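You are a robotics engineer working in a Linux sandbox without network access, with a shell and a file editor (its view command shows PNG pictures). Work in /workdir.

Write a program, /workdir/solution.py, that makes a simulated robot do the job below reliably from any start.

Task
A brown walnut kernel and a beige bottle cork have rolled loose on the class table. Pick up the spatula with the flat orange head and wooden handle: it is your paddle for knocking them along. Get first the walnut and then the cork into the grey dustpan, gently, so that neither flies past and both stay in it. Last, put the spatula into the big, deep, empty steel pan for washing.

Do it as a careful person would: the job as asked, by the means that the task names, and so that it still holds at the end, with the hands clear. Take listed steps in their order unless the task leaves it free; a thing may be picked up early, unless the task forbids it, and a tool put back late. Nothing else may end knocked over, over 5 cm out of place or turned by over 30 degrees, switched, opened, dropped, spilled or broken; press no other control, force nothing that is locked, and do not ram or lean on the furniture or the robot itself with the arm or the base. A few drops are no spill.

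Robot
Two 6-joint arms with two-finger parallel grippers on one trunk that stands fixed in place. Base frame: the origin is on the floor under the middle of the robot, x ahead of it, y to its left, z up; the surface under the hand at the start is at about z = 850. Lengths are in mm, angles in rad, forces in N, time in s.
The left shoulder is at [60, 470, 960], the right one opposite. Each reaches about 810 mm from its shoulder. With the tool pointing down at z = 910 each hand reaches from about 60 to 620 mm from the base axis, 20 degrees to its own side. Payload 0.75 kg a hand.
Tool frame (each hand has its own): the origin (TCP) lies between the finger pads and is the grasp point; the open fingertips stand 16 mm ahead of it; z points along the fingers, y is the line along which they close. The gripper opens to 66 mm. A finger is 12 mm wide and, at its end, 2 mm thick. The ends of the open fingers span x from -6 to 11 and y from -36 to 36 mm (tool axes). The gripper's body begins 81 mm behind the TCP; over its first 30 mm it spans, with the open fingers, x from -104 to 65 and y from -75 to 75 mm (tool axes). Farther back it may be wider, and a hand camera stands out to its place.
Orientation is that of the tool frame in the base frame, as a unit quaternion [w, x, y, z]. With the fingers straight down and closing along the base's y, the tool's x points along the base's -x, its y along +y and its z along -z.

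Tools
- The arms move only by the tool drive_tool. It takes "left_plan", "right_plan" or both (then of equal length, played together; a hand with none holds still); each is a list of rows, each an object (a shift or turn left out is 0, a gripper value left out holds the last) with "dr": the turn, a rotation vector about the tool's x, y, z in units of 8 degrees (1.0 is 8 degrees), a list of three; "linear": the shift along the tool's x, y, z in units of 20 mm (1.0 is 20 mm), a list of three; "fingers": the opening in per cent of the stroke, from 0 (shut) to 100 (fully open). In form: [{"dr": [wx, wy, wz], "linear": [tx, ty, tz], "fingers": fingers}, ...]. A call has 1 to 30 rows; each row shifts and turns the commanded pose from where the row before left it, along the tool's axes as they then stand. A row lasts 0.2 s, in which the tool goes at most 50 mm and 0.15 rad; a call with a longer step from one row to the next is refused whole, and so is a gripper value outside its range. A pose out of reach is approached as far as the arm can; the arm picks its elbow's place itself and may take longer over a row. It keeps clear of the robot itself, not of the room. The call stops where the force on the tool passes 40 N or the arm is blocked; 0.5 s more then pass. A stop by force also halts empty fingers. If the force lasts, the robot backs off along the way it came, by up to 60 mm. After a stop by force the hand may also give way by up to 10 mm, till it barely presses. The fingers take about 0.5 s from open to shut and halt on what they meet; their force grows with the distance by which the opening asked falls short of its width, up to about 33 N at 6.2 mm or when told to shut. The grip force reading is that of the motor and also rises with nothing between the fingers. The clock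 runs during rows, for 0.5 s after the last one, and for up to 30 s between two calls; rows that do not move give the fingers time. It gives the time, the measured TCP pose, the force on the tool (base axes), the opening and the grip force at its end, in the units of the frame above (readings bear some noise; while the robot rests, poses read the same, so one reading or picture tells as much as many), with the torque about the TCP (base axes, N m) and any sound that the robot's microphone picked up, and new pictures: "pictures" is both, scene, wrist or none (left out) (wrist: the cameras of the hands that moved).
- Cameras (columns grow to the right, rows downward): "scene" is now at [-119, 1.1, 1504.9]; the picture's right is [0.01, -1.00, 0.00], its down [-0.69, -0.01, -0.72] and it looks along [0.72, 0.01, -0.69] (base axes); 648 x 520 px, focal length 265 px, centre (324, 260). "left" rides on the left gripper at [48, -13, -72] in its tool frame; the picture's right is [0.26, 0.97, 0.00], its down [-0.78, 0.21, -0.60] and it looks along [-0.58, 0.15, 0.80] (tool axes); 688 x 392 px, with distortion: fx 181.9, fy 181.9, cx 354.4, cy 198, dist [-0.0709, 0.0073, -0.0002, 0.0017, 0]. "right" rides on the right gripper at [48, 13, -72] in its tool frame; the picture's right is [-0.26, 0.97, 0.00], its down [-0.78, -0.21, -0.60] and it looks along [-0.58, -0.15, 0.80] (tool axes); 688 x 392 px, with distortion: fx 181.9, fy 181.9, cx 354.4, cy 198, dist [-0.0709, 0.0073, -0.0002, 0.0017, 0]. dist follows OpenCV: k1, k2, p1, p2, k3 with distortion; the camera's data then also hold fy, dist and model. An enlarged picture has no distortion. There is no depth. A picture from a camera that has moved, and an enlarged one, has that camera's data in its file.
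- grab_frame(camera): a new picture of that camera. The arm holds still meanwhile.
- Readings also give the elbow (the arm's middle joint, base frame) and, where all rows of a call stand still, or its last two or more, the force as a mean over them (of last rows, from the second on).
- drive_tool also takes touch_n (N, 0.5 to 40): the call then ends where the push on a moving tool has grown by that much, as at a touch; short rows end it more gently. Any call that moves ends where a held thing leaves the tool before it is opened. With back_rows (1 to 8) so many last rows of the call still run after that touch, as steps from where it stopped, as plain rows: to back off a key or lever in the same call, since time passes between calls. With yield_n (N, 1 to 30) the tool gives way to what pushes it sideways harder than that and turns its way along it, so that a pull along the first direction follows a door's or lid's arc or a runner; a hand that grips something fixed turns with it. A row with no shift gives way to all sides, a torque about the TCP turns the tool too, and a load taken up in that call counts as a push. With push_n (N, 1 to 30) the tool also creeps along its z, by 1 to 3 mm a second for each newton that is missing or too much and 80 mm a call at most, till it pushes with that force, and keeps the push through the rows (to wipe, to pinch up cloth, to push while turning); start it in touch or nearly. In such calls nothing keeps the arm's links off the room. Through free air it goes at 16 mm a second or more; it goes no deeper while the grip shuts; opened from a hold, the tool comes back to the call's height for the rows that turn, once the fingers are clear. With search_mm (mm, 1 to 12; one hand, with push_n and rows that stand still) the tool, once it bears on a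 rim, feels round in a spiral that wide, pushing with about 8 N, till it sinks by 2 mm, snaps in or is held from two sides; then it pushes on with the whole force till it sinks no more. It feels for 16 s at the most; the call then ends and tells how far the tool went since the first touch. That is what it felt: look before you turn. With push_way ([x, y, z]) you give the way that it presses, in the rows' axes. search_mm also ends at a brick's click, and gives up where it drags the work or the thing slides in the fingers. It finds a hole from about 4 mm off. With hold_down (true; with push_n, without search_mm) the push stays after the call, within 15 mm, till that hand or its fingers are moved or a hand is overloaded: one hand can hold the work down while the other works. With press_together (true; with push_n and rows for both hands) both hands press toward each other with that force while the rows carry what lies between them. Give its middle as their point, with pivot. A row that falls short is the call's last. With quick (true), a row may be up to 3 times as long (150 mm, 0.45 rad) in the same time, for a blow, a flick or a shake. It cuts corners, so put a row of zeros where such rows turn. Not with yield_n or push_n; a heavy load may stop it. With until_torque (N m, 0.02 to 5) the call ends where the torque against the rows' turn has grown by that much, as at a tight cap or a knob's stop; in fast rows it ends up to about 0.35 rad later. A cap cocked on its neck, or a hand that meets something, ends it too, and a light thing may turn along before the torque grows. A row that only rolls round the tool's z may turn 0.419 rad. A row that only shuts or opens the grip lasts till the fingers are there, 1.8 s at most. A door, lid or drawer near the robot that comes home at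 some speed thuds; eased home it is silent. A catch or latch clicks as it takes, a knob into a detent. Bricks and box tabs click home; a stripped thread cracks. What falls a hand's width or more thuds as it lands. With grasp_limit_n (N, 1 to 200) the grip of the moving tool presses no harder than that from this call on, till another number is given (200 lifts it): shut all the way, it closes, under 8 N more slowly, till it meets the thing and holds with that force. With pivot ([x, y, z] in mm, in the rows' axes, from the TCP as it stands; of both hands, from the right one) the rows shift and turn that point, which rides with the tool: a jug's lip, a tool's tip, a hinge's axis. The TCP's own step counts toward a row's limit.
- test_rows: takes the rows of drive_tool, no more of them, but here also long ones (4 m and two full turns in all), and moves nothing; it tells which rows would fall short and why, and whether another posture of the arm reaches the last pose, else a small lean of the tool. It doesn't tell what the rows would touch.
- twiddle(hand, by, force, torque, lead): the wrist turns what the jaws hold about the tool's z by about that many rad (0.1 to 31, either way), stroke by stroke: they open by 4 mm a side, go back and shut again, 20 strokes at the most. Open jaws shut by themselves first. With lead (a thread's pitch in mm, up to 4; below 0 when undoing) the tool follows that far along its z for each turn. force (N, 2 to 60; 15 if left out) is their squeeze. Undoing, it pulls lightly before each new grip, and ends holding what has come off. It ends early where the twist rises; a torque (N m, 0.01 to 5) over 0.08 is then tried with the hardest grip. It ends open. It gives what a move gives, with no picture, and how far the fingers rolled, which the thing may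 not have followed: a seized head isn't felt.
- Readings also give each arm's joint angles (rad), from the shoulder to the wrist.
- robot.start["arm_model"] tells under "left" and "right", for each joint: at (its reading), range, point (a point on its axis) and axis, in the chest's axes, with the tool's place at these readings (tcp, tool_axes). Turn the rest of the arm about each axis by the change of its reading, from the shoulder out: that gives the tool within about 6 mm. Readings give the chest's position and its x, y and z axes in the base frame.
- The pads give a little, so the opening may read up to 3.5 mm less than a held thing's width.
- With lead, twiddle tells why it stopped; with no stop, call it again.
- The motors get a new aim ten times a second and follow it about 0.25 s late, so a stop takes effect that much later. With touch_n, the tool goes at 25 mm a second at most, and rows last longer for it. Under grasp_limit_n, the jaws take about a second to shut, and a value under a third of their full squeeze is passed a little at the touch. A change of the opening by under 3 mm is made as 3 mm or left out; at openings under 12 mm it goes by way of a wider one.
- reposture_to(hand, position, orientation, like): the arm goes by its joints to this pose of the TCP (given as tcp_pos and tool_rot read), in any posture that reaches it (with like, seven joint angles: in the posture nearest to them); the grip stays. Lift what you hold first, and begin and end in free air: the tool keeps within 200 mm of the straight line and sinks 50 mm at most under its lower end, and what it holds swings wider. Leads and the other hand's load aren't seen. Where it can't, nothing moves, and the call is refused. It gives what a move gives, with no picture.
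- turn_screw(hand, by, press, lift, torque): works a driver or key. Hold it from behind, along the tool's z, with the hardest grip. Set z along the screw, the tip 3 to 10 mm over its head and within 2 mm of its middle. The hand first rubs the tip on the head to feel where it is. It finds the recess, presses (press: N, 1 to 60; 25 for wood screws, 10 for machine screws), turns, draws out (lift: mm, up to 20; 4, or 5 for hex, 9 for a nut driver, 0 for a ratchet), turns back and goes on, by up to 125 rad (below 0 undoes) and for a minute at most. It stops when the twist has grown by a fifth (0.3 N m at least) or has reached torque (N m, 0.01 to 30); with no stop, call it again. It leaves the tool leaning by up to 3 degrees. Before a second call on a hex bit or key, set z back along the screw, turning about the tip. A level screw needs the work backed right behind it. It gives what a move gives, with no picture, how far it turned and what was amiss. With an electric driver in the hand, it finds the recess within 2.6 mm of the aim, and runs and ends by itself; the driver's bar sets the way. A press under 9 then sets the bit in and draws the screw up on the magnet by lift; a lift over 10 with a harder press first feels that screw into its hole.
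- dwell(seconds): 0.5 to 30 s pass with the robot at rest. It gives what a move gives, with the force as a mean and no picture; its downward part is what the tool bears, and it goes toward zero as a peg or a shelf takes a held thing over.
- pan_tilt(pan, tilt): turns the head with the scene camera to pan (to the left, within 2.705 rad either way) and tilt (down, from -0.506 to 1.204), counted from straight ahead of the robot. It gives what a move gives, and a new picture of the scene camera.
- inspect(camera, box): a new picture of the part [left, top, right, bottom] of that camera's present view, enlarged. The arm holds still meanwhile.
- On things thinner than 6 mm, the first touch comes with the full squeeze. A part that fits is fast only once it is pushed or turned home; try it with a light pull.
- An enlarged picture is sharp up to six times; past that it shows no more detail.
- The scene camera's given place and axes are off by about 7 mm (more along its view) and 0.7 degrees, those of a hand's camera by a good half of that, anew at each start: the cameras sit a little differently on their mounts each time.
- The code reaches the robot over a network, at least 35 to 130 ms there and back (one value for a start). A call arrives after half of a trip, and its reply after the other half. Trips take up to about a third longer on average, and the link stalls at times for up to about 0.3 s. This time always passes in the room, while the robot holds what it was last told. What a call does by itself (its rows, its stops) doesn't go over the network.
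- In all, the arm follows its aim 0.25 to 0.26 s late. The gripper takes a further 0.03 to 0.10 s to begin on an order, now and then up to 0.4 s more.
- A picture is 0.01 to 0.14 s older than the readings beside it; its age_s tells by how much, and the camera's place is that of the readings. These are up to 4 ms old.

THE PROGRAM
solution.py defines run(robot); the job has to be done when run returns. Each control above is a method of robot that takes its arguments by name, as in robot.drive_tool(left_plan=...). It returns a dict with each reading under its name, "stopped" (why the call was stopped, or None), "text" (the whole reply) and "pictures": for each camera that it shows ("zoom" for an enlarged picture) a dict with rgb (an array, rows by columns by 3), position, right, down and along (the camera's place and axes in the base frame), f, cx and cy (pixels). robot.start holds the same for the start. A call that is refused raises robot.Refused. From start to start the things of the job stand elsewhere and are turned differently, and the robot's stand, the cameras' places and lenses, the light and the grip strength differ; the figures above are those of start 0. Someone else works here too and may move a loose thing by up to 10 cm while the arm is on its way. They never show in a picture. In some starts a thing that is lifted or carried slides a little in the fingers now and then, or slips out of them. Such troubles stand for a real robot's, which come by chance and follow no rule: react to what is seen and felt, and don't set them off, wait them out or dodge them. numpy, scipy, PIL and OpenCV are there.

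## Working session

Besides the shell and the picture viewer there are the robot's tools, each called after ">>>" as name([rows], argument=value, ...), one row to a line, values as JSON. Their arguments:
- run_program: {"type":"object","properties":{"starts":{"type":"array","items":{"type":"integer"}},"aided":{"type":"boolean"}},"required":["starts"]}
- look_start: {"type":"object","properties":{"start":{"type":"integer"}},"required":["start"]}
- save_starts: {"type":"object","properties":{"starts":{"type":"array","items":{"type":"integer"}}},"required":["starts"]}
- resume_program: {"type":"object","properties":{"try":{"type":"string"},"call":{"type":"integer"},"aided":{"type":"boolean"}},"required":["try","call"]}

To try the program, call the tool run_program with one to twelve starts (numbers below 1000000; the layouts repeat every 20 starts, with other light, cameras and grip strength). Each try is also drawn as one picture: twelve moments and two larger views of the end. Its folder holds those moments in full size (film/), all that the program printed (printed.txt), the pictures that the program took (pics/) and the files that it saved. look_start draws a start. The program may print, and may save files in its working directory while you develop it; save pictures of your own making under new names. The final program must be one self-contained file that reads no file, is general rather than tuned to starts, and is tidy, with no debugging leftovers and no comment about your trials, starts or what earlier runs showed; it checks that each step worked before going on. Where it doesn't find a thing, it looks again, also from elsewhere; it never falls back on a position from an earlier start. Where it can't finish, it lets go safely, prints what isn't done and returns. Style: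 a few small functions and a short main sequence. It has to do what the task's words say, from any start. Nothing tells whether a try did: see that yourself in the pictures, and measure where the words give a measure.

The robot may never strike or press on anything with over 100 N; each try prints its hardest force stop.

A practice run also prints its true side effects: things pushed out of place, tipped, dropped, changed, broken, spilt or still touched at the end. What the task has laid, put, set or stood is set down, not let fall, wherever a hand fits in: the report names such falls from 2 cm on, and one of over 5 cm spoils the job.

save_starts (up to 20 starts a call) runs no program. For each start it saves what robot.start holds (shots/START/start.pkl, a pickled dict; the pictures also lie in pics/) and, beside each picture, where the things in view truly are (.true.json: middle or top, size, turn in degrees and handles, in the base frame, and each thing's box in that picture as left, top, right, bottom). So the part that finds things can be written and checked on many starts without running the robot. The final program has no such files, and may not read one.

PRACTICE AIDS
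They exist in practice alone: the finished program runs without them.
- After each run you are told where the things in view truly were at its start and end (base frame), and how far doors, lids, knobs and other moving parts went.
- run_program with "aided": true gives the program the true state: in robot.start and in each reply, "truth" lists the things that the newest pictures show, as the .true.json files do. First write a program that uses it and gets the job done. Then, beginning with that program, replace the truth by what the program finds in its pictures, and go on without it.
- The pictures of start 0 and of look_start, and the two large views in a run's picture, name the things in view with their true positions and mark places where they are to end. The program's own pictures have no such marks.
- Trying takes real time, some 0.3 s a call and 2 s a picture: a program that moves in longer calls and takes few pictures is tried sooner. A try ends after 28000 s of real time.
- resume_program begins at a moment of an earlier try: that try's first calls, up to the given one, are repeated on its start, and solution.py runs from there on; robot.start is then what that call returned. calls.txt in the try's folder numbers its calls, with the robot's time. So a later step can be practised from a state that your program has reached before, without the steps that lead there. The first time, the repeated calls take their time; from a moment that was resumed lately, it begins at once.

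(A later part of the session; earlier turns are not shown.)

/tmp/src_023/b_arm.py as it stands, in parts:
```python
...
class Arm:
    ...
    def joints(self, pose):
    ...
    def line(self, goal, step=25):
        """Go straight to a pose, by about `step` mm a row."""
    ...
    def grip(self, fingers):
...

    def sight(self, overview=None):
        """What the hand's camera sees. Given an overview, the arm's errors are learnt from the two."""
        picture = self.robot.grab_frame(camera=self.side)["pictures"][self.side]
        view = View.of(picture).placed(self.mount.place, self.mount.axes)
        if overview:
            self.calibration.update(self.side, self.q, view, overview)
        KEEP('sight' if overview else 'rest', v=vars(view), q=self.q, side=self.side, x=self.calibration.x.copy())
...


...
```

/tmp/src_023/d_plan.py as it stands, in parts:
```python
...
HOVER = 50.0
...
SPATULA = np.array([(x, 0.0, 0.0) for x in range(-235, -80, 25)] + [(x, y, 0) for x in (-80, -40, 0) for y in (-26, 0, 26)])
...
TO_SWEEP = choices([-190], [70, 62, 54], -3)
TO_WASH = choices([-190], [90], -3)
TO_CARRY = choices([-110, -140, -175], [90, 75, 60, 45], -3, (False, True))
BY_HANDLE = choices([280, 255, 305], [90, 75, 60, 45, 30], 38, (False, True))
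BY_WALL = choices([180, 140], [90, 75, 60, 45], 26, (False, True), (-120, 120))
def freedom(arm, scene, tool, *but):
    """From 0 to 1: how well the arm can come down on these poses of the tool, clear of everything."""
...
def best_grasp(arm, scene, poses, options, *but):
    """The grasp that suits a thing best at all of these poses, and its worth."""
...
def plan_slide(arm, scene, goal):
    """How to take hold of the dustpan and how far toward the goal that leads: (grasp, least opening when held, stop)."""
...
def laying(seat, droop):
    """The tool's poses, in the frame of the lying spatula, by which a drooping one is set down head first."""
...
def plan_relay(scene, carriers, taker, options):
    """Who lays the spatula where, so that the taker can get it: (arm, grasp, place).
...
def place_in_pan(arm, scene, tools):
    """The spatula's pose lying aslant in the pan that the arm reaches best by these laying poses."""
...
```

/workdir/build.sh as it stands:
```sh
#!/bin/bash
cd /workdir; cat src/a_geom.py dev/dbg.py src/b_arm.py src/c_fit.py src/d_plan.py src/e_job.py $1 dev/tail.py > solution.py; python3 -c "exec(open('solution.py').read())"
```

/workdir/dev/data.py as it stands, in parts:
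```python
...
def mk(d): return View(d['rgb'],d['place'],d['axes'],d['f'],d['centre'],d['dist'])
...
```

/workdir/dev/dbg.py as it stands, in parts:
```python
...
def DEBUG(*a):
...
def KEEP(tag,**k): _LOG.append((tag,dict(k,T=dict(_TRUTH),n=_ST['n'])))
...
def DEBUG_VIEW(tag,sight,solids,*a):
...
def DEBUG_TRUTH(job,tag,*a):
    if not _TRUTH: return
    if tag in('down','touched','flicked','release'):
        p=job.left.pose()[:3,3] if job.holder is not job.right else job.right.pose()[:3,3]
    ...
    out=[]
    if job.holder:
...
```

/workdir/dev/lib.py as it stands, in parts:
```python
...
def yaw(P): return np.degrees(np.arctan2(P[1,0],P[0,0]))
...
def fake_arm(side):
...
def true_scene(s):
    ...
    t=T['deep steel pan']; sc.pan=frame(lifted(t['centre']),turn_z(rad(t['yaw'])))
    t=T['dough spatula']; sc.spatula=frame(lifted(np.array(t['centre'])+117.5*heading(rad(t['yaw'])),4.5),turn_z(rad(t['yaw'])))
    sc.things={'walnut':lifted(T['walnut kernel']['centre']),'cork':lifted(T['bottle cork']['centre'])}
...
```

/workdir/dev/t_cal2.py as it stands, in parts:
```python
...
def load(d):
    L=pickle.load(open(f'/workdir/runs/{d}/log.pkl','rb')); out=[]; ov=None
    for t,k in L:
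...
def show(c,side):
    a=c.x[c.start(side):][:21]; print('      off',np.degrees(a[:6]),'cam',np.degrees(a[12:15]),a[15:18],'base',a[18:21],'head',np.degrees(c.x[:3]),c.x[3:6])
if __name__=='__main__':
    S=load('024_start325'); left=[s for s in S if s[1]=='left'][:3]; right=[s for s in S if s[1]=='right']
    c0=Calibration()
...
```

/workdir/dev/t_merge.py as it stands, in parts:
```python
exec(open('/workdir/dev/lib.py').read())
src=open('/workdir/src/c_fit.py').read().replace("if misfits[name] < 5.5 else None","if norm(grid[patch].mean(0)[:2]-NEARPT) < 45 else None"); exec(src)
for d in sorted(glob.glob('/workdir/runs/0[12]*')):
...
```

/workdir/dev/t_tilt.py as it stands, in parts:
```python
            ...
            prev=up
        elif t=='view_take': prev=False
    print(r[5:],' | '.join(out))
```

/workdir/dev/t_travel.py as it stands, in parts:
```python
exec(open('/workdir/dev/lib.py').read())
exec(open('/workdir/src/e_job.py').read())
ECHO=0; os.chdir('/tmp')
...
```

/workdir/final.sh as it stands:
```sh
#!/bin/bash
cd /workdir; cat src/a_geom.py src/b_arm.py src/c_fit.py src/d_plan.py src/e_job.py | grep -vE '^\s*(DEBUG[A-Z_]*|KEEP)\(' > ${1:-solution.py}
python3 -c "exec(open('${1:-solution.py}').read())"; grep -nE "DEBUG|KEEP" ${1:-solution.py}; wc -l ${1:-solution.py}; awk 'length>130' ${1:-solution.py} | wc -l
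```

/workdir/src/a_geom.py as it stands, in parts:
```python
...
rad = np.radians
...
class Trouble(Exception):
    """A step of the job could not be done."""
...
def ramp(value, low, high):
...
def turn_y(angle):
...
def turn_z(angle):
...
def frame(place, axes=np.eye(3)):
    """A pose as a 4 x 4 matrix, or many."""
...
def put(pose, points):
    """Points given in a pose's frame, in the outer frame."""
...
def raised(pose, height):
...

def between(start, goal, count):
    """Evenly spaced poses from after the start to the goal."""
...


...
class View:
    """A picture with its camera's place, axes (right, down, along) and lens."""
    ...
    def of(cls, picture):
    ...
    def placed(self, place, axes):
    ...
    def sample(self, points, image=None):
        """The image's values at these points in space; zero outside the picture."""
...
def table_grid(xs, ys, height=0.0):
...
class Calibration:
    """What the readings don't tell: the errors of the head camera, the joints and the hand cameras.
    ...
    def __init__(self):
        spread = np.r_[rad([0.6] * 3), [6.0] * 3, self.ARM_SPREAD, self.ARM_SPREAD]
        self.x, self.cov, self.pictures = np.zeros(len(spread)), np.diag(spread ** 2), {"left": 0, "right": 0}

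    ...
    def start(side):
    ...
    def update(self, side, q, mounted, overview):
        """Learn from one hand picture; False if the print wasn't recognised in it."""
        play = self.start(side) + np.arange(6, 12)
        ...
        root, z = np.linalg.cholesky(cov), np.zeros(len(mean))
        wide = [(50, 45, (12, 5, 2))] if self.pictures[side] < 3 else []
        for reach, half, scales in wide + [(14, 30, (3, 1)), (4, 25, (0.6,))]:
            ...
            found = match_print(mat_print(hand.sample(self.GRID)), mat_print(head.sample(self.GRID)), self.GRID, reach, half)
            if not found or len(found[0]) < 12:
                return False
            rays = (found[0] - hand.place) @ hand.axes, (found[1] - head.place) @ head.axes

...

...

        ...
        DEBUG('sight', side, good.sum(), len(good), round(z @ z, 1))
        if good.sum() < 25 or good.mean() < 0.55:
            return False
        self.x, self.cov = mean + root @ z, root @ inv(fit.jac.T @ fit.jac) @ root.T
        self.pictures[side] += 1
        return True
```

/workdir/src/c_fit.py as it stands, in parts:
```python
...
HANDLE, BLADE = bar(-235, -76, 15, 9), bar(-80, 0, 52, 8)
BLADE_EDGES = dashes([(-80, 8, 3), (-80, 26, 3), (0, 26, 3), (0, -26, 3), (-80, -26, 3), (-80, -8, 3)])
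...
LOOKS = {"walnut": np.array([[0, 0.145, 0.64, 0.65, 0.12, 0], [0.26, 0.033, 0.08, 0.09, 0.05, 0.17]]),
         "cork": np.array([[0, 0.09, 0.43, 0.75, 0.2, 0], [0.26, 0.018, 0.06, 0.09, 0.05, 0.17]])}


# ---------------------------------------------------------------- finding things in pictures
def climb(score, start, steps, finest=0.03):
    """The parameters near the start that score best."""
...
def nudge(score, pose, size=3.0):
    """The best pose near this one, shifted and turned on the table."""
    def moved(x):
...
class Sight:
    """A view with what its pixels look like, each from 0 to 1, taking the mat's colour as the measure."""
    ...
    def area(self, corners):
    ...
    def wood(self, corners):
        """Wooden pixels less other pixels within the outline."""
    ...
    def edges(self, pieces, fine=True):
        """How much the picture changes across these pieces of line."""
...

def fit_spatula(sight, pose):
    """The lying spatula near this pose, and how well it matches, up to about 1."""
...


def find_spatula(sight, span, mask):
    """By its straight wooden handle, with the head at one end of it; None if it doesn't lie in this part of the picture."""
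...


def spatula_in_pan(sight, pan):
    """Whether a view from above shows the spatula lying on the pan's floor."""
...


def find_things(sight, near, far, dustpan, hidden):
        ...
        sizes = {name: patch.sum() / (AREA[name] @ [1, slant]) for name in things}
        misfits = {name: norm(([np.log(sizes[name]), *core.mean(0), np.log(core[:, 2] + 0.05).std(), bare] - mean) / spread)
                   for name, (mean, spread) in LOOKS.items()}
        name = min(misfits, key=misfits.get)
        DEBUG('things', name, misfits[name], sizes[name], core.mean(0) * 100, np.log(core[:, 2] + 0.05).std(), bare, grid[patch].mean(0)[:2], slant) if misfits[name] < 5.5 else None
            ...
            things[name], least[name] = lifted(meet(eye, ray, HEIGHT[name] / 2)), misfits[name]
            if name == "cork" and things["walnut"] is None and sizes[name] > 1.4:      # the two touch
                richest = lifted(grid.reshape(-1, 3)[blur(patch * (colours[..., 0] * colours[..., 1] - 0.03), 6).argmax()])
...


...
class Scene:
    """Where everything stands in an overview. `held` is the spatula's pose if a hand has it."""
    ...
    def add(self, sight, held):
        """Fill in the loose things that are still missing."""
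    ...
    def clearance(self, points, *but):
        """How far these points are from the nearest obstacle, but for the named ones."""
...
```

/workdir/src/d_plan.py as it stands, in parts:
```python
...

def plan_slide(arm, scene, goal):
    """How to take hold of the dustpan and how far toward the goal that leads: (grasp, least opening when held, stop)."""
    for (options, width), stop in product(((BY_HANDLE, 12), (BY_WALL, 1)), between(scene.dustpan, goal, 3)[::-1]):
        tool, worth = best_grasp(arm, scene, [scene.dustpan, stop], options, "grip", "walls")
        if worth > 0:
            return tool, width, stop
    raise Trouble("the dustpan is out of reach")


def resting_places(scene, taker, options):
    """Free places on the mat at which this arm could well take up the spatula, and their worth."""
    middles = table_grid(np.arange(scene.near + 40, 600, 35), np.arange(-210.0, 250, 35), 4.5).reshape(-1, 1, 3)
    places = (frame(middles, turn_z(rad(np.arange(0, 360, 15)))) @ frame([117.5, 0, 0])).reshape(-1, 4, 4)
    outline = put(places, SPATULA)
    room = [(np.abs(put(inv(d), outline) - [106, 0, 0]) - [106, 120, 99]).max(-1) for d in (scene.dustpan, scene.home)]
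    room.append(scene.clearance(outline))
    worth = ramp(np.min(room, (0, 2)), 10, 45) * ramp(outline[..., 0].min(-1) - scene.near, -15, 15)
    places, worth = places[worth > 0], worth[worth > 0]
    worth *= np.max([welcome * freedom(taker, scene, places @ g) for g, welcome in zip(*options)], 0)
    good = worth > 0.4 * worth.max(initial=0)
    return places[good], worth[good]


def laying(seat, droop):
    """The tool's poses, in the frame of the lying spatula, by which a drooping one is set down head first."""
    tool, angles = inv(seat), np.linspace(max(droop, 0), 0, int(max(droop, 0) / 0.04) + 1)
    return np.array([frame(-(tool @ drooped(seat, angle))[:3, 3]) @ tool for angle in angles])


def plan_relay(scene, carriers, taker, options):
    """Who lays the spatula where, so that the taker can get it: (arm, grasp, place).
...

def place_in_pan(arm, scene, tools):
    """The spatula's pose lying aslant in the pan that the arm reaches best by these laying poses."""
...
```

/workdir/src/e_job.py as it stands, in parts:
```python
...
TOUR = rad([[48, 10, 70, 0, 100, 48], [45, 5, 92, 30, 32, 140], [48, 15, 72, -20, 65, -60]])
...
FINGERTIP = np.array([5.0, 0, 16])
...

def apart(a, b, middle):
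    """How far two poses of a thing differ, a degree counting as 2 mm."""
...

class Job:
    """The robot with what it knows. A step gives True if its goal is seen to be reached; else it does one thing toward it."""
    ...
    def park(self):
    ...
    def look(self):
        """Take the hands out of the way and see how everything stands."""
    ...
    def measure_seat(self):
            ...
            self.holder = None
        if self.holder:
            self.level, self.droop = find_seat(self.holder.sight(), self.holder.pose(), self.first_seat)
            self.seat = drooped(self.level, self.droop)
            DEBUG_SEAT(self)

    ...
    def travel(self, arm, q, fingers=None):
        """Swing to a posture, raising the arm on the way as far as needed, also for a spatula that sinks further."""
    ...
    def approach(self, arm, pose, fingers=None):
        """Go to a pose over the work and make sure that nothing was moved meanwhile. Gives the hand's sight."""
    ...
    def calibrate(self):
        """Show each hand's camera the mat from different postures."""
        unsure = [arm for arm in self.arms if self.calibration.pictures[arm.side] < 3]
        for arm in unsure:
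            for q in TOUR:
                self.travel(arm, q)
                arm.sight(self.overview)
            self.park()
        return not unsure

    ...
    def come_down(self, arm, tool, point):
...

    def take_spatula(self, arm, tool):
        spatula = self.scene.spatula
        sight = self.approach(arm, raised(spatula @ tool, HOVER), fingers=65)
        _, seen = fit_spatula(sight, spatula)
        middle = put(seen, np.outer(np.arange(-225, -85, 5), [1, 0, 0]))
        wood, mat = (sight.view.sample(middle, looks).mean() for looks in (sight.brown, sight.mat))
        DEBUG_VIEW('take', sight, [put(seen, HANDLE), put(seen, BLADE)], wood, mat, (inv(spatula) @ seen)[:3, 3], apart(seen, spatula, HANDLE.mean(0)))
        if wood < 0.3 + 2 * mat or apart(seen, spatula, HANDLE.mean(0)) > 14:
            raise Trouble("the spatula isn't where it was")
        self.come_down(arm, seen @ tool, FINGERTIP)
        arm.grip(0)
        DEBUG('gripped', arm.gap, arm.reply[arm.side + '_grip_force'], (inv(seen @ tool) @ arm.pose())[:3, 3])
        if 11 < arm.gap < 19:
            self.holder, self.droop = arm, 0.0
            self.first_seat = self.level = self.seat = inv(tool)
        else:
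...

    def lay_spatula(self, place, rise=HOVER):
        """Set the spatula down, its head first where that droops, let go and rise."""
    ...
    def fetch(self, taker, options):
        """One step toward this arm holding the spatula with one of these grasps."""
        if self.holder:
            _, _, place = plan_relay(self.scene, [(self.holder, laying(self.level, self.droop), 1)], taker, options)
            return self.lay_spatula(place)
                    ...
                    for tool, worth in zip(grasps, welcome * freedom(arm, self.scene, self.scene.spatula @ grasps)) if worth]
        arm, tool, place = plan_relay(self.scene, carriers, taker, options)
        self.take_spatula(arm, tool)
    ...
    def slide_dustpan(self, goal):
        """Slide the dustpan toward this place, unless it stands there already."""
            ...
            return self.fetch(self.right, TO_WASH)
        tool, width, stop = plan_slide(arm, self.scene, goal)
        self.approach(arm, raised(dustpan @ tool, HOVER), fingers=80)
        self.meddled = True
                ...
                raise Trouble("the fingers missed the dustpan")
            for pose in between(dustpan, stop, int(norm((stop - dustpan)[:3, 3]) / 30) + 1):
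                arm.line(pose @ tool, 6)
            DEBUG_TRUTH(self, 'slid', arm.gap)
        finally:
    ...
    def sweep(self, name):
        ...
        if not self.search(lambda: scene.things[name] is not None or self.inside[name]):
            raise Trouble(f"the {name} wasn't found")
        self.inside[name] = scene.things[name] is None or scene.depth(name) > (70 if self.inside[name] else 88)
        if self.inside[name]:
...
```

```bash
cd /workdir && cp -r src /tmp/src_024 && python3 - <<'E'
def sub(f,a,b):
    s=open(f).read(); assert s.count(a)==1,(f,a,s.count(a)); open(f,'w').write(s.replace(a,b))
# calibration
f='src/a_geom.py'
sub(f,'''self.x, self.cov, self.pictures = np.zeros(len(spread)), np.diag(spread ** 2), {"left": 0, "right": 0}''','''self.x, self.cov, self.known = np.zeros(len(spread)), np.diag(spread ** 2), set()''')
sub(f,'''"""Learn from one hand picture; False if the print wasn't recognised in it."""''','''"""Learn from one hand picture. Gives the number of patches that agree, or 0 if the print wasn't recognised."""''')
sub(f,'''wide = [(50, 45, (12, 5, 2))] if self.pictures[side] < 3 else []''','''wide = [] if side in self.known else [(50, 45, (12, 5, 2))]''')
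sub(f,'''            if not found or len(found[0]) < 12:
                return False''','''            if not found or len(found[0]) < 12:
                return 0''')
sub(f,'''        if good.sum() < 25 or good.mean() < 0.55:
            return False
        self.x, self.cov = mean + root @ z, root @ inv(fit.jac.T @ fit.jac) @ root.T
        self.pictures[side] += 1
        return True
''','''        if good.sum() < 25 or good.mean() < 0.55 or norm(z) > 5:
            return 0
        self.x, self.cov = mean + root @ z, root @ inv(fit.jac.T @ fit.jac) @ root.T
        return good.sum()

    def learn(self, side, pictures, overview):
        """Get to know an arm. The print's rings also fit when turned, so first guesses are tried till all pictures agree."""
        x, cov, trials = self.x, self.cov, []
        for roll, first in product(rad([0, 4, -4]), range(len(pictures))):
            self.x = x + roll * (np.arange(len(x)) == self.start(side) + 5)
            counts = [self.update(side, q, mounted, overview) for q, mounted in pictures[first:] + pictures[:first]]
            if np.count_nonzero(counts) > 1:
                trials.append((sum(counts), self.x, self.cov))
            self.x, self.cov = x, cov
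            if all(counts):
                break
        if not trials:
            raise Trouble(f"the {side} hand's camera didn't recognise the mat")
        _, self.x, self.cov = max(trials, key=lambda trial: trial[0])
        self.known.add(side)
''')
sub(f,'''def between(''','''def pitched(x, angle):
    """A turn about the line along y through this point of the x axis; what lies beyond the point sinks."""
    return frame([x, 0, 0], turn_y(angle)) @ frame([-x, 0, 0])


def between(''')
f='src/b_arm.py'
sub(f,'''    def sight(self, overview=None):
        """What the hand's camera sees. Given an overview, the arm's errors are learnt from the two."""
        picture = self.robot.grab_frame(camera=self.side)["pictures"][self.side]
        view = View.of(picture).placed(self.mount.place, self.mount.axes)
''','''    def picture(self):
        """A view of the hand's camera, in the tool frame."""
        picture = self.robot.grab_frame(camera=self.side)["pictures"][self.side]
        return View.of(picture).placed(self.mount.place, self.mount.axes)

    def sight(self, overview=None):
        """What the hand's camera sees. Given an overview, the arm's errors are learnt from the two."""
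        view = self.picture()
''')
f='src/e_job.py'
sub(f,'''        unsure = [arm for arm in self.arms if self.calibration.pictures[arm.side] < 3]
        for arm in unsure:
            for q in TOUR:
                self.travel(arm, q)
                arm.sight(self.overview)
            self.park()
''','''        unsure = [arm for arm in self.arms if arm.side not in self.calibration.known]
        for arm in unsure:
            pictures = []
            for q in TOUR:
                self.travel(arm, q)
                pictures.append((arm.q, arm.picture()))
                KEEP('sight', v=vars(pictures[-1][1]), q=arm.q, side=arm.side, x=self.calibration.x.copy())
            self.park()
            self.calibration.learn(arm.side, pictures, self.overview)
''')
# touching things
f='src/c_fit.py'
sub(f,'''         "cork": np.array([[0, 0.09, 0.43, 0.75, 0.2, 0], [0.26, 0.018, 0.06, 0.09, 0.05, 0.17]])}
''','''         "cork": np.array([[0, 0.09, 0.43, 0.75, 0.2, 0], [0.26, 0.018, 0.06, 0.09, 0.05, 0.17]])}
TOUCHING = dict(LOOKS, cork=np.array([[0.45, 0.11, 0.45, 0.68, 0.24, 0], [0.18, 0.022, 0.08, 0.09, 0.06, 0.17]]))
''')
sub(f,'''        misfits = {name: norm(([np.log(sizes[name]), *core.mean(0), np.log(core[:, 2] + 0.05).std(), bare] - mean) / spread)
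                   for name, (mean, spread) in LOOKS.items()}
''','''        touching = sizes["cork"] > 1.4          # too big for the cork alone
        misfits = {name: norm(([np.log(sizes[name]), *core.mean(0), np.log(core[:, 2] + 0.05).std(), bare] - mean) / spread)
                   for name, (mean, spread) in (TOUCHING if touching else LOOKS).items()}
''')
sub(f,'''if name == "cork" and things["walnut"] is None and sizes[name] > 1.4:      # the two touch''','''if name == "cork" and things["walnut"] is None and touching:''')
# propped spatula
s=open(f).read(); a=s.index('def fit_spatula('); b=s.index('def find_spatula(')
s=s[:a]+'''def spatula_match(sight, pose):
    """A function that tells, up to about 1, how well a pose near this one matches the spatula in the picture."""
    def score(p):
        head = sight.view.sample(put(p, BLADE_EDGES[:, 0] * 0.7 - [12, 0, 0]), sight.head).mean()
        return 0.4 * sight.wood(put(p, HANDLE)) / size + 0.6 * sight.edges(put(p, BLADE_EDGES)) + 0.3 * head
    size = sight.area(put(pose, HANDLE))
    return score


def fit_spatula(sight, pose):
    """The match and the pose of the spatula lying flat near this pose."""
    score = spatula_match(sight, pose)
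    pose = nudge(score, pose, 4)
    return score(pose), pose


def fit_propped(sights, pose):
    """The worse match and the pose of the spatula with one end resting on something, as two views show it."""
    scores = [spatula_match(sight, pose) for sight in sights]

    def propped(x):
        return pose @ frame([x[0], x[1], 0], turn_z(x[2])) @ pitched(0 if x[3] > 0 else -235, x[3])

    def score(x):
        return sum(match(propped(x)) for match in scores)

    pose = propped(max((climb(score, [0, 0, 0, tilt], [6, 6, 0.04, 0.05]) for tilt in rad([-15, -6, 6, 15])), key=score))
    return min(match(pose) for match in scores), pose


'''+s[b:]
open(f,'w').write(s)
E
python3 dev/t_merge.py | grep -A2 -E "328|163|304|333 1"; grep -h " take " runs/02[34]_*/debug.txt | awk '{printf "%s ",$NF}'; cat > dev/t_prop.py <<'E'
exec(open('/workdir/dev/lib.py').read())
for d in sys.argv[1:]:
  L=pickle.load(open(f'/workdir/runs/{d}/log.pkl','rb'))
  for t,k in L:
    if t=='scene': S=k
    if t=='view_take':
        c=Calibration(); c.x=S['x']; head=Sight(c.head(mk(S['v']))); hand=Sight(mk(k['v'])); m0,seen=fit_spatula(hand,S['s']['spatula'])
        t0=time.time(); m,p=fit_propped([hand,head],seen); T=k['T']['dough spatula']
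        print(k['n'],'flat %.2f'%m0,'propped %.2f'%m,put(p,np.array([-117.5,0,0])),'yaw %.1f tilt %.1f'%(yaw(p),np.degrees(np.arcsin(-p[2,0]))),T['centre'],T['yaw'],T['tilt'],'%.1fs'%(time.time()-t0))
E
python3 dev/t_prop.py 024_start329 023_start302
```

```text
014_start163 383 w [554. 140.] c [565. 115.] d 27
things cork 0.91 1.63 [ 9.9 39.8 66.3] 0.26 0.0 [564.5 124.4] 1.09
     -> {'walnut': array([552.9, 139.2]), 'cork': array([563. , 115.8])}
014_start163 415 w [517. 136.] c [523. 109.] d 28
things cork 0.68 1.67 [10.4 41.2 66.9] 0.25 0.0 [524.  119.5] 1.03
     -> {'walnut': array([515., 135.]), 'cork': array([521.7, 110.4])}
--
023_start304 337 w [559. 290.] c [554. 265.] d 25
things cork 1.25 1.6 [ 9.8 39.9 62.5] 0.28 0.0 [557.3 276.1] 1.15
     -> {'walnut': array([559.7, 289.5]), 'cork': array([548.9, 266.5])}
--
024_start328 331 w [495. 288.] c [517. 289.] d 22
things cork 1.91 1.83 [13.6 50.1 67.8] 0.3 0.0 [513.2 295.3] 1.1
     -> {'walnut': array([492.8, 288.5]), 'cork': array([516.6, 295.5])}
024_start333 129 w [522.  60.] c [530.  37.] d 24
things cork 1.24 1.48 [11.3 51.9 67. ] 0.19 0.0 [533.6  44.7] 1.04
     -> {'walnut': array([519.4,  58.5]), 'cork': array([533.7,  37.3])}
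024_start333 150 w [558.  67.] c [568.  43.] d 26
things cork 1.42 1.47 [11.2 51.9 67.2] 0.18 0.02 [571.5  50.4] 1.1
     -> {'walnut': array([555.7,  63.1]), 'cork': array([572.1,  43.5])}
1.51 0.43 1.38 0.46 0.56 0.43 0.35 8.81 1.69 1.73 0.23 0.22 0.48 0.71 0.91 1.17 1.53 3.69 1.81 0.67 0.57 0.43 1.21 2.51 0.78 0.38 0.26 0.56 1.57 0.77 3.16 0.07 1.04 1.0 1.71 0.67 2.22 0.56 0.65 2.08 0.9 1.22 3.42 0.46 0.79 0.29 5.97 29.04 29.0 34.73 0.6 0.63 5.15 0.58 0.98 0.51 18.56 18.07 18.68 18.17 2.36 1.33 0.96 0.52 0.26 0.31 29 flat 0.88 propped 0.87 [343.5 -81.8 855.5] yaw -85.1 tilt 0.0 [342.0, -80.0, 856.0] -85.0 0 0.4s
48 flat 0.87 propped 0.86 [344.6 -66.9 855.5] yaw -85.3 tilt 0.0 [343.0, -66.0, 856.0] -85.0 0 0.3s
64 flat 0.79 propped 0.98 [344.2 -34.7 870.7] yaw -82.1 tilt 7.4 [342.0, -34.0, 871.0] -82.0 8 0.3s
71 flat 0.80 propped 0.96 [344.1 -35.1 870.8] yaw -82.2 tilt 7.5 [342.0, -34.0, 871.0] -82.0 8 0.3s
78 flat 0.80 propped 0.97 [344.1 -35.3 870.8] yaw -82.1 tilt 7.5 [342.0, -34.0, 871.0] -82.0 8 0.3s
84 flat 0.76 propped 0.86 [344.2 -35.5 870.8] yaw -82.1 tilt 7.5 [342.0, -34.0, 871.0] -82.0 8 0.3s
28 flat 0.46 propped 0.44 [ 292.3 -161.6  855.5] yaw 93.4 tilt 0.0 [298.0, -167.0, 856.0] 93.0 0 0.3s
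40 flat 0.49 propped 0.49 [ 292.7 -164.6  855.5] yaw 93.9 tilt 0.0 [298.0, -169.0, 856.0] 94.0 0 0.3s
60 flat 0.67 propped 0.65 [421.5 -34.  856.2] yaw -45.0 tilt 0.4 [427.0, -38.0, 856.0] -46.0 0 0.3s
231 flat 0.61 propped 0.62 [462.4  75.  855.8] yaw 14.8 tilt 0.1 [470.0, 70.0, 856.0] 14.0 0 0.3s
319 flat 0.62 propped 0.62 [531.3 141.9 856.9] yaw 15.3 tilt 0.7 [539.0, 137.0, 856.0] 15.0 0 0.4s
331 flat 0.63 propped 0.63 [530.7 140.3 856.7] yaw 15.5 tilt 0.6 [539.0, 135.0, 856.0] 15.0 0 0.3s
496 flat 0.62 propped 0.62 [388.9  33.1 855.7] yaw 15.4 tilt 0.1 [396.0, 29.0, 856.0] 15.0 0 0.3s
```

```bash
cd /workdir && python3 - <<'E'
def sub(f,a,b):
    s=open(f).read(); assert s.count(a)==1,(f,a,s.count(a)); open(f,'w').write(s.replace(a,b))
f='src/e_job.py'
s=open(f).read()
a=s.index('def apart('); b=s.index('class Job:')
apart=s[a:b]; s=s[:a]+s[b:]; open(f,'w').write(s)
sub('src/a_geom.py','def between(',apart+'def between(')
s=open(f).read(); a=s.index('    def take_spatula('); b=s.index('    def lay_spatula(')
s=s[:a]+'''    def take_spatula(self, arm, tool):
        sight = self.approach(arm, raised(self.scene.spatula @ tool, HOVER), fingers=65)
        seen = confirm_spatula(sight, self.calibration.head(self.overview), self.scene.spatula)
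        goal = raised(seen @ tool, 2 * (seen[2, 0] != 0))       # short of whatever it rests on
        self.come_down(arm, goal, FINGERTIP)
        arm.grip(0)
        DEBUG('gripped', arm.gap, arm.reply[arm.side + '_grip_force'], (inv(goal) @ arm.pose())[:3, 3], 'tilt', np.degrees(seen[2, 0]))
        if 11 < arm.gap < 19:
            self.holder, self.droop = arm, 0.0
            self.first_seat = self.level = self.seat = inv(goal) @ seen
        else:
            arm.grip(65)
        arm.line(raised(goal, HOVER), 10)

'''+s[b:]
s=s.replace("goal = raised(seen @ tool, 2 * (seen[2, 0] != 0))       # short of whatever it rests on","goal = raised(seen @ tool, 2 * (abs(seen[2, 0]) > 0.04))        # the fingers stay over what it may rest on")
open(f,'w').write(s)
sub('src/c_fit.py','def spatula_in_pan(','''def confirm_spatula(sight, overview, pose):
    """The spatula's pose as a hand over it sees it. Where that differs from the overview, it is propped up or was moved."""
    _, seen = fit_spatula(sight, pose)
    difference = apart(seen, pose, HANDLE.mean(0))
    if difference > 6:
        match, propped = fit_propped([sight, Sight(overview)], seen)
        DEBUG('propped', match, np.degrees(propped[2, 0]))
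        if match > 0.5 and abs(propped[2, 0]) > 0.04:
            seen, difference = propped, 0
    middle = put(seen, np.outer(np.arange(-225, -85, 5), [1, 0, 0]))
    wood, mat = (sight.view.sample(middle, looks).mean() for looks in (sight.brown, sight.mat))
    DEBUG_VIEW('take', sight, [put(seen, HANDLE), put(seen, BLADE)], wood, mat, (inv(pose) @ seen)[:3, 3], difference)
    if wood < 0.3 + 2 * mat or difference > 14:
        raise Trouble("the spatula isn't where it was")
    return seen


def spatula_in_pan(''')
sub(f,'''            raise Trouble(f"the {name} wasn't found")
''','''            if self.holder:
                raise Trouble(f"the {name} wasn't found")
            return self.fetch(self.left, TO_SWEEP)      # it may lie under the spatula
''')
sub(f,'''plan_relay(self.scene, [(self.holder,''','''plan_relay(self.scene, self.arms, [(self.holder,''')
sub(f,'''plan_relay(self.scene, carriers, taker''','''plan_relay(self.scene, self.arms, carriers, taker''')
sub(f,'''        tool, width, stop = plan_slide(arm, self.scene, goal)
''','''        tool, width, stop, tip = plan_slide(arm, self.scene, goal)
''')
sub(f,'''            for pose in between(dustpan, stop, int(norm((stop - dustpan)[:3, 3]) / 30) + 1):
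                arm.line(pose @ tool, 6)
''','''            for pose in [dustpan, *between(dustpan, stop, int(norm((stop - dustpan)[:3, 3]) / 30) + 1)]:
                arm.line(pose @ tip @ tool, 6)
                DEBUG_TRUTH(self, 'sliding')
            arm.line(stop @ tool, 3)
''')
f='src/d_plan.py'
s=open(f).read(); a=s.index('def plan_slide('); b=s.index('def laying(')
s=s[:a]+'''def plan_slide(arm, scene, goal):
    """How to take hold of the dustpan and how far toward the goal that leads: (grasp, least opening when held, stop, tip).

    Going lip first, it is tipped onto its back edge, or the lip would catch in the mat.
    """
    tip = pitched(212, rad(5)) if (inv(scene.dustpan) @ goal)[0, 3] < 0 else np.eye(4)
    for (options, width), stop in product(((BY_HANDLE, 12), (BY_WALL, 1)), between(scene.dustpan, goal, 3)[::-1]):
        poses = [scene.dustpan, scene.dustpan @ tip, stop @ tip, stop]
        tool, worth = best_grasp(arm, scene, poses, options, "grip", "walls")
        if worth > 0:
            return tool, width, stop, tip
    raise Trouble("the dustpan is out of reach")


def resting_places(scene):
    """Free places on the mat for the spatula, and from 0 to 1 how much room it has there."""
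    middles = table_grid(np.arange(scene.near + 40, 600, 35), np.arange(-210.0, 250, 35), 4.5).reshape(-1, 1, 3)
    places = (frame(middles, turn_z(rad(np.arange(0, 360, 15)))) @ frame([117.5, 0, 0])).reshape(-1, 4, 4)
    outline = put(places, SPATULA)
    room = [(np.abs(put(inv(d), outline) - [106, 0, 0]) - [106, 120, 99]).max(-1) for d in (scene.dustpan, scene.home)]
    room.append(scene.clearance(outline))
    room = ramp(np.min(room, (0, 2)), 10, 45) * ramp(outline[..., 0].min(-1) - scene.near, -15, 15)
    return places[room > 0], room[room > 0]


'''+s[b:]
a=s.index('def plan_relay('); b=s.index('def place_in_pan(')
s=s[:a]+'''def plan_relay(scene, arms, carriers, taker, options):
    """Who lays the spatula where, so that the taker can get it there or after one more move: (arm, grasp, place).

    `carriers` lists (arm, laying poses, worth) for the ways in which it is or can be held now.
    """
    places, room = resting_places(scene)

    def takings(arm, options):
        return [room * welcome * freedom(arm, scene, places @ tool) for tool, welcome in zip(*options)]

    worth = np.max(takings(taker, options), 0)
    for _ in range(2):
        good, plans = worth > 0.4 * worth.max(initial=0), []
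        for arm, tools, welcome in carriers:
            first, last = (places[good] @ tool for tool in (tools[0], tools[-1]))
            total = welcome * worth[good] * np.minimum(freedom(arm, scene, first), freedom(arm, scene, last))
            total /= 1 + norm(arm.joints(last) - arm.q, axis=1).clip(0, 9) / 40
            if np.any(total > 0):
                plans.append((np.nanmax(total), arm, tools[-1], places[good][np.nanargmax(total)]))
        if plans:
            DEBUG('relay', max(plans, key=lambda plan: plan[0])[0], 'stage', _)
            return max(plans, key=lambda plan: plan[0])[1:]
        onward = worth * good
        worth = np.max([ease * (ease * onward).max(initial=0) for arm in arms for ease in takings(arm, TO_CARRY)], 0)
    raise Trouble("there is no way to pass the spatula to the other hand")


'''+s[b:]
open(f,'w').write(s)
sub('dev/dbg.py',"'flicked','release')","'flicked','release','sliding')")
E
./build.sh; cat > /tmp/t.py <<'E'
exec(open('/workdir/dev/lib.py').read())
L=pickle.load(open('/workdir/runs/024_start328/log.pkl','rb'))
k=[k for t,k in L if t=='scene' and k['n']==356][0]; sc=Scene.__new__(Scene); vars(sc).update(k['s'])
st=[k for t,k in L if t=='seat' and k['n']==354][0]
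l,r=fake_arm('left'),fake_arm('right'); l.calibration.x=r.calibration.x=k['x']
t=time.time(); a,tool,pl=plan_relay(sc,[l,r],[(l,[inv(st['seat'])],1)],r,TO_WASH); print(time.time()-t,put(pl,np.array([-117.5,0,0])),yaw(pl))
sc.spatula=pl; grasps,welcome=TO_CARRY
carriers = [(arm, [tool], worth) for arm in (l,r) for tool, worth in zip(grasps, welcome * freedom(arm, sc, sc.spatula @ grasps)) if worth]
a,tool,pl=plan_relay(sc,[l,r],carriers,r,TO_WASH); print(a.side,put(pl,np.array([-117.5,0,0])),yaw(pl))
exec(open('/workdir/dev/t_cal2.py').read().split("if __name__")[0])
S=load('024_start325'); c=Calibration()
for side in('left','right'):
    P=[s for s in S if s[1]==side][:3]; t=time.time(); c.learn(side,[(p[2],p[3]) for p in P],P[0][4]); show(c,side); print(time.time()-t)
E
python3 /tmp/t.py; cat dev/e9.py
```

```text
relay 0.73 stage 1
0.997600793838501 [448.  -70.  855.5] -90.00000000000001
relay 0.85 stage 0
right [483.  -70.  855.5] 59.99999999999999
sight left 186 203 5.3
sight left 201 229 1.6
sight left 202 220 1.9
      off [ 1.   0.1  0.  -0.7 -2.3 -2.1] cam [ 0.2 -0.2  0. ] [2.5 0.  2.3] base [-0.4 -0.2 -0.2] head [-0.5 -0.8 -0.1] [ 3.8  1.4 -3.5]
2.941225290298462
sight right 103 116 15.4
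sight right 155 180 79.0
sight right 137 161 40.2
sight right 110 146 6.6
sight right 204 218 5.8
sight right 176 191 6.4
      off [-0.1 -0.4  0.2  1.3 -2.1  5.6] cam [-0.1 -0.4  0.1] [0.6 2.4 2.7] base [-0.5 -1.1 -1.4] head [-0.6 -0.9  0.3] [ 7.8  3.4 -4.7]
6.3439037799835205

def run(robot):
    global BY_HANDLE
    job=Job(robot); job.look(); job.calibrate(); job.look()
    H=job.scene.home; M=frame([130,0,0])
    goal=H@M@frame([60,-20,0],turn_z(rad(-30)))@inv(M)
    job.slide_dustpan(goal); job.look()
    BY_HANDLE=(BY_HANDLE[0],0*BY_HANDLE[1])
    for _ in range(3):
        DEBUG('astray',job.scene.astray(),apart(job.scene.dustpan,job.scene.home,np.array([170,0,0])))
        if job.restore(): break
        job.look()
```

```bash
cd /workdir && cat > dev/e10.py <<'E'

def run(robot):
    job=Job(robot); job.look(); job.calibrate(); job.look()
    H=job.scene.home; M=frame([130,0,0])
    for dx,dy,a in ((150,0,0),(120,-25,8),(130,20,-6)):
        goal=H@M@frame([dx,dy,0],turn_z(rad(a)))@inv(M)
        for g in (goal,H):
            try: job.slide_dustpan(g)
            except Trouble as t: DEBUG('TROUBLE',t)
            job.look()
E
./build.sh dev/e10.py
```

```text
(no output)
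```

>>> run_program(starts=[327,175,325,333], aided=true)

```text
start 327: the program ran to its end; ended at 269 s after 182 calls; force stops 0; side effects: none; picture: runs/025_start327/film.png
truly, at the start (base frame, mm): dough spatula middle [329.0, -95.0, 856.0], turned -53.0 degrees; walnut kernel middle [453.0, 108.0, 856.0], turned 132.0 degrees; dustpan middle [453.0, 289.0, 883.0], turned 172.0 degrees; bottle cork middle [606.0, 75.0, 865.0], turned 85.0 degrees; deep steel pan middle [588.0, -302.0, 901.0], turned 124.0 degrees; baking mat middle [550.0, 53.0, 851.0], its own corners [[300.0, 398.0, 851.0], [300.0, -292.0, 851.0], [800.0, -292.0, 851.0], [800.0, 398.0, 851.0]], 100% lying open
truly, at the end (base frame, mm): dough spatula middle [325.0, -97.0, 856.0], turned -50.0 degrees; walnut kernel middle [425.0, 106.0, 855.0], turned 156.0 degrees; dustpan middle [452.0, 286.0, 883.0], turned 172.0 degrees; bottle cork middle [602.0, 82.0, 865.0], turned 77.0 degrees; deep steel pan middle [588.0, -302.0, 901.0], turned 124.0 degrees; lidded tub lid middle [570.0, -700.0, 916.0], turned -180.0 degrees; lidded tub middle [570.0, -700.0, 884.0], turned -180.0 degrees; baking mat middle [554.0, -655.0, 851.0], its own corners [[304.0, -317.0, 851.0], [305.0, -995.0, 851.0], [805.0, -995.0, 851.0], [803.0, -315.0, 851.0]], 100% lying open; lidded tub lid middle [580.0, 780.0, 916.0], turned -177.0 degrees; lidded tub middle [580.0, 780.0, 884.0], turned -177.0 degrees; baking mat middle [565.0, 813.0, 851.0], its own corners [[319.0, 1170.0, 851.0], [312.0, 460.0, 851.0], [812.0, 456.0, 851.0], [819.0, 1165.0, 851.0]], 100% lying open

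start 175: the program ran to its end; ended at 269 s after 176 calls; force stops 0; side effects: none; picture: runs/025_start175/film.png
truly, at the start (base frame, mm): dough spatula middle [483.0, -144.0, 856.0], turned -157.0 degrees; walnut kernel middle [447.0, 25.0, 855.0], turned 140.0 degrees; dustpan middle [574.0, 252.0, 883.0], turned 174.0 degrees; bottle cork middle [578.0, 17.0, 865.0], turned -60.0 degrees; deep steel pan middle [647.0, -416.0, 901.0], turned 83.0 degrees; baking mat middle [600.0, 3.0, 851.0], its own corners [[350.0, 348.0, 851.0], [350.0, -342.0, 851.0], [850.0, -342.0, 851.0], [850.0, 348.0, 851.0]], 100% lying open
truly, at the end (base frame, mm): dough spatula middle [484.0, -143.0, 856.0], turned -158.0 degrees; walnut kernel middle [450.0, 21.0, 855.0], turned 144.0 degrees; dustpan middle [574.0, 246.0, 883.0], turned 175.0 degrees; bottle cork middle [578.0, 17.0, 865.0], turned -60.0 degrees; deep steel pan middle [647.0, -416.0, 901.0], turned 83.0 degrees; lidded tub lid middle [620.0, -750.0, 916.0], turned -180.0 degrees; lidded tub lid middle [630.0, 730.0, 916.0], turned -177.0 degrees; baking mat middle [605.0, -705.0, 851.0], its own corners [[355.0, -365.0, 851.0], [355.0, -1045.0, 851.0], [855.0, -1045.0, 851.0], [855.0, -365.0, 851.0]], 100% lying open; lidded tub middle [620.0, -750.0, 884.0], turned -180.0 degrees; lidded tub middle [630.0, 730.0, 884.0], turned -177.0 degrees; baking mat middle [615.0, 763.0, 851.0], its own corners [[369.0, 1120.0, 851.0], [362.0, 410.0, 851.0], [862.0, 405.0, 851.0], [869.0, 1115.0, 851.0]], 100% lying open

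start 325: the program ran to its end; ended at 282 s after 174 calls; force stops 1, the hardest at 40 N; side effects: none; picture: runs/025_start325/film.png
truly, at the start (base frame, mm): dough spatula middle [406.0, -46.0, 856.0], turned 0.0 degrees; walnut kernel middle [417.0, 34.0, 855.0], turned 156.0 degrees; dustpan middle [607.0, 274.0, 883.0], turned -1.0 degrees; bottle cork middle [529.0, 40.0, 865.0], turned 131.0 degrees; deep steel pan middle [648.0, -330.0, 901.0], turned -167.0 degrees; baking mat middle [600.0, 53.0, 851.0], its own corners [[350.0, 398.0, 851.0], [350.0, -292.0, 851.0], [850.0, -292.0, 851.0], [850.0, 398.0, 851.0]], 100% lying open
truly, at the end (base frame, mm): dough spatula middle [444.0, -23.0, 856.0], turned -9.0 degrees; walnut kernel middle [477.0, 42.0, 855.0], turned 148.0 degrees; dustpan middle [601.0, 272.0, 883.0], turned 0.0 degrees; bottle cork middle [530.0, 40.0, 865.0], turned 130.0 degrees; deep steel pan middle [648.0, -330.0, 901.0], turned -167.0 degrees; lidded tub lid middle [620.0, -700.0, 916.0], turned -180.0 degrees; lidded tub middle [620.0, -700.0, 884.0], turned -180.0 degrees; baking mat middle [605.0, -655.0, 851.0], its own corners [[355.0, -315.0, 851.0], [355.0, -995.0, 851.0], [855.0, -995.0, 851.0], [854.0, -315.0, 851.0]], 100% lying open; lidded tub lid middle [630.0, 780.0, 916.0], turned -177.0 degrees; lidded tub middle [630.0, 780.0, 884.0], turned -177.0 degrees; baking mat middle [615.0, 813.0, 851.0], its own corners [[368.0, 1170.0, 851.0], [362.0, 460.0, 851.0], [862.0, 456.0, 851.0], [868.0, 1166.0, 851.0]], 100% lying open

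start 333: the program ran to its end; ended at 317 s after 186 calls; force stops 0; side effects: none; picture: runs/025_start333/film.png
truly, at the start (base frame, mm): dough spatula middle [300.0, -92.0, 856.0], turned 161.0 degrees; walnut kernel middle [352.0, 33.0, 855.0], turned -2.0 degrees; dustpan middle [492.0, 225.0, 883.0], turned 8.0 degrees; bottle cork middle [399.0, 22.0, 865.0], turned 64.0 degrees; deep steel pan middle [432.0, -359.0, 901.0], turned 147.0 degrees; baking mat middle [500.0, 3.0, 851.0], its own corners [[250.0, 348.0, 851.0], [250.0, -342.0, 851.0], [750.0, -342.0, 851.0], [750.0, 348.0, 851.0]], 100% lying open
truly, at the end (base frame, mm): dough spatula middle [303.0, -91.0, 856.0], turned 160.0 degrees; walnut kernel middle [356.0, 34.0, 855.0], turned 0.0 degrees; dustpan middle [486.0, 222.0, 883.0], turned 8.0 degrees; bottle cork middle [399.0, 22.0, 865.0], turned 64.0 degrees; deep steel pan middle [432.0, -359.0, 901.0], turned 147.0 degrees; lidded tub lid middle [530.0, 730.0, 916.0], turned -177.0 degrees; lidded tub lid middle [520.0, -750.0, 916.0], turned -180.0 degrees; lidded tub middle [530.0, 730.0, 884.0], turned -177.0 degrees; baking mat middle [505.0, -705.0, 851.0], its own corners [[255.0, -365.0, 851.0], [255.0, -1045.0, 851.0], [755.0, -1045.0, 851.0], [755.0, -365.0, 851.0]], 100% lying open; lidded tub middle [520.0, -750.0, 884.0], turned -180.0 degrees; baking mat middle [515.0, 763.0, 851.0], its own corners [[268.0, 1120.0, 851.0], [262.0, 410.0, 851.0], [762.0, 406.0, 851.0], [768.0, 1116.0, 851.0]], 100% lying open; baking spit middle [805.0, 658.0, 882.0], turned -90.0 degrees
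```

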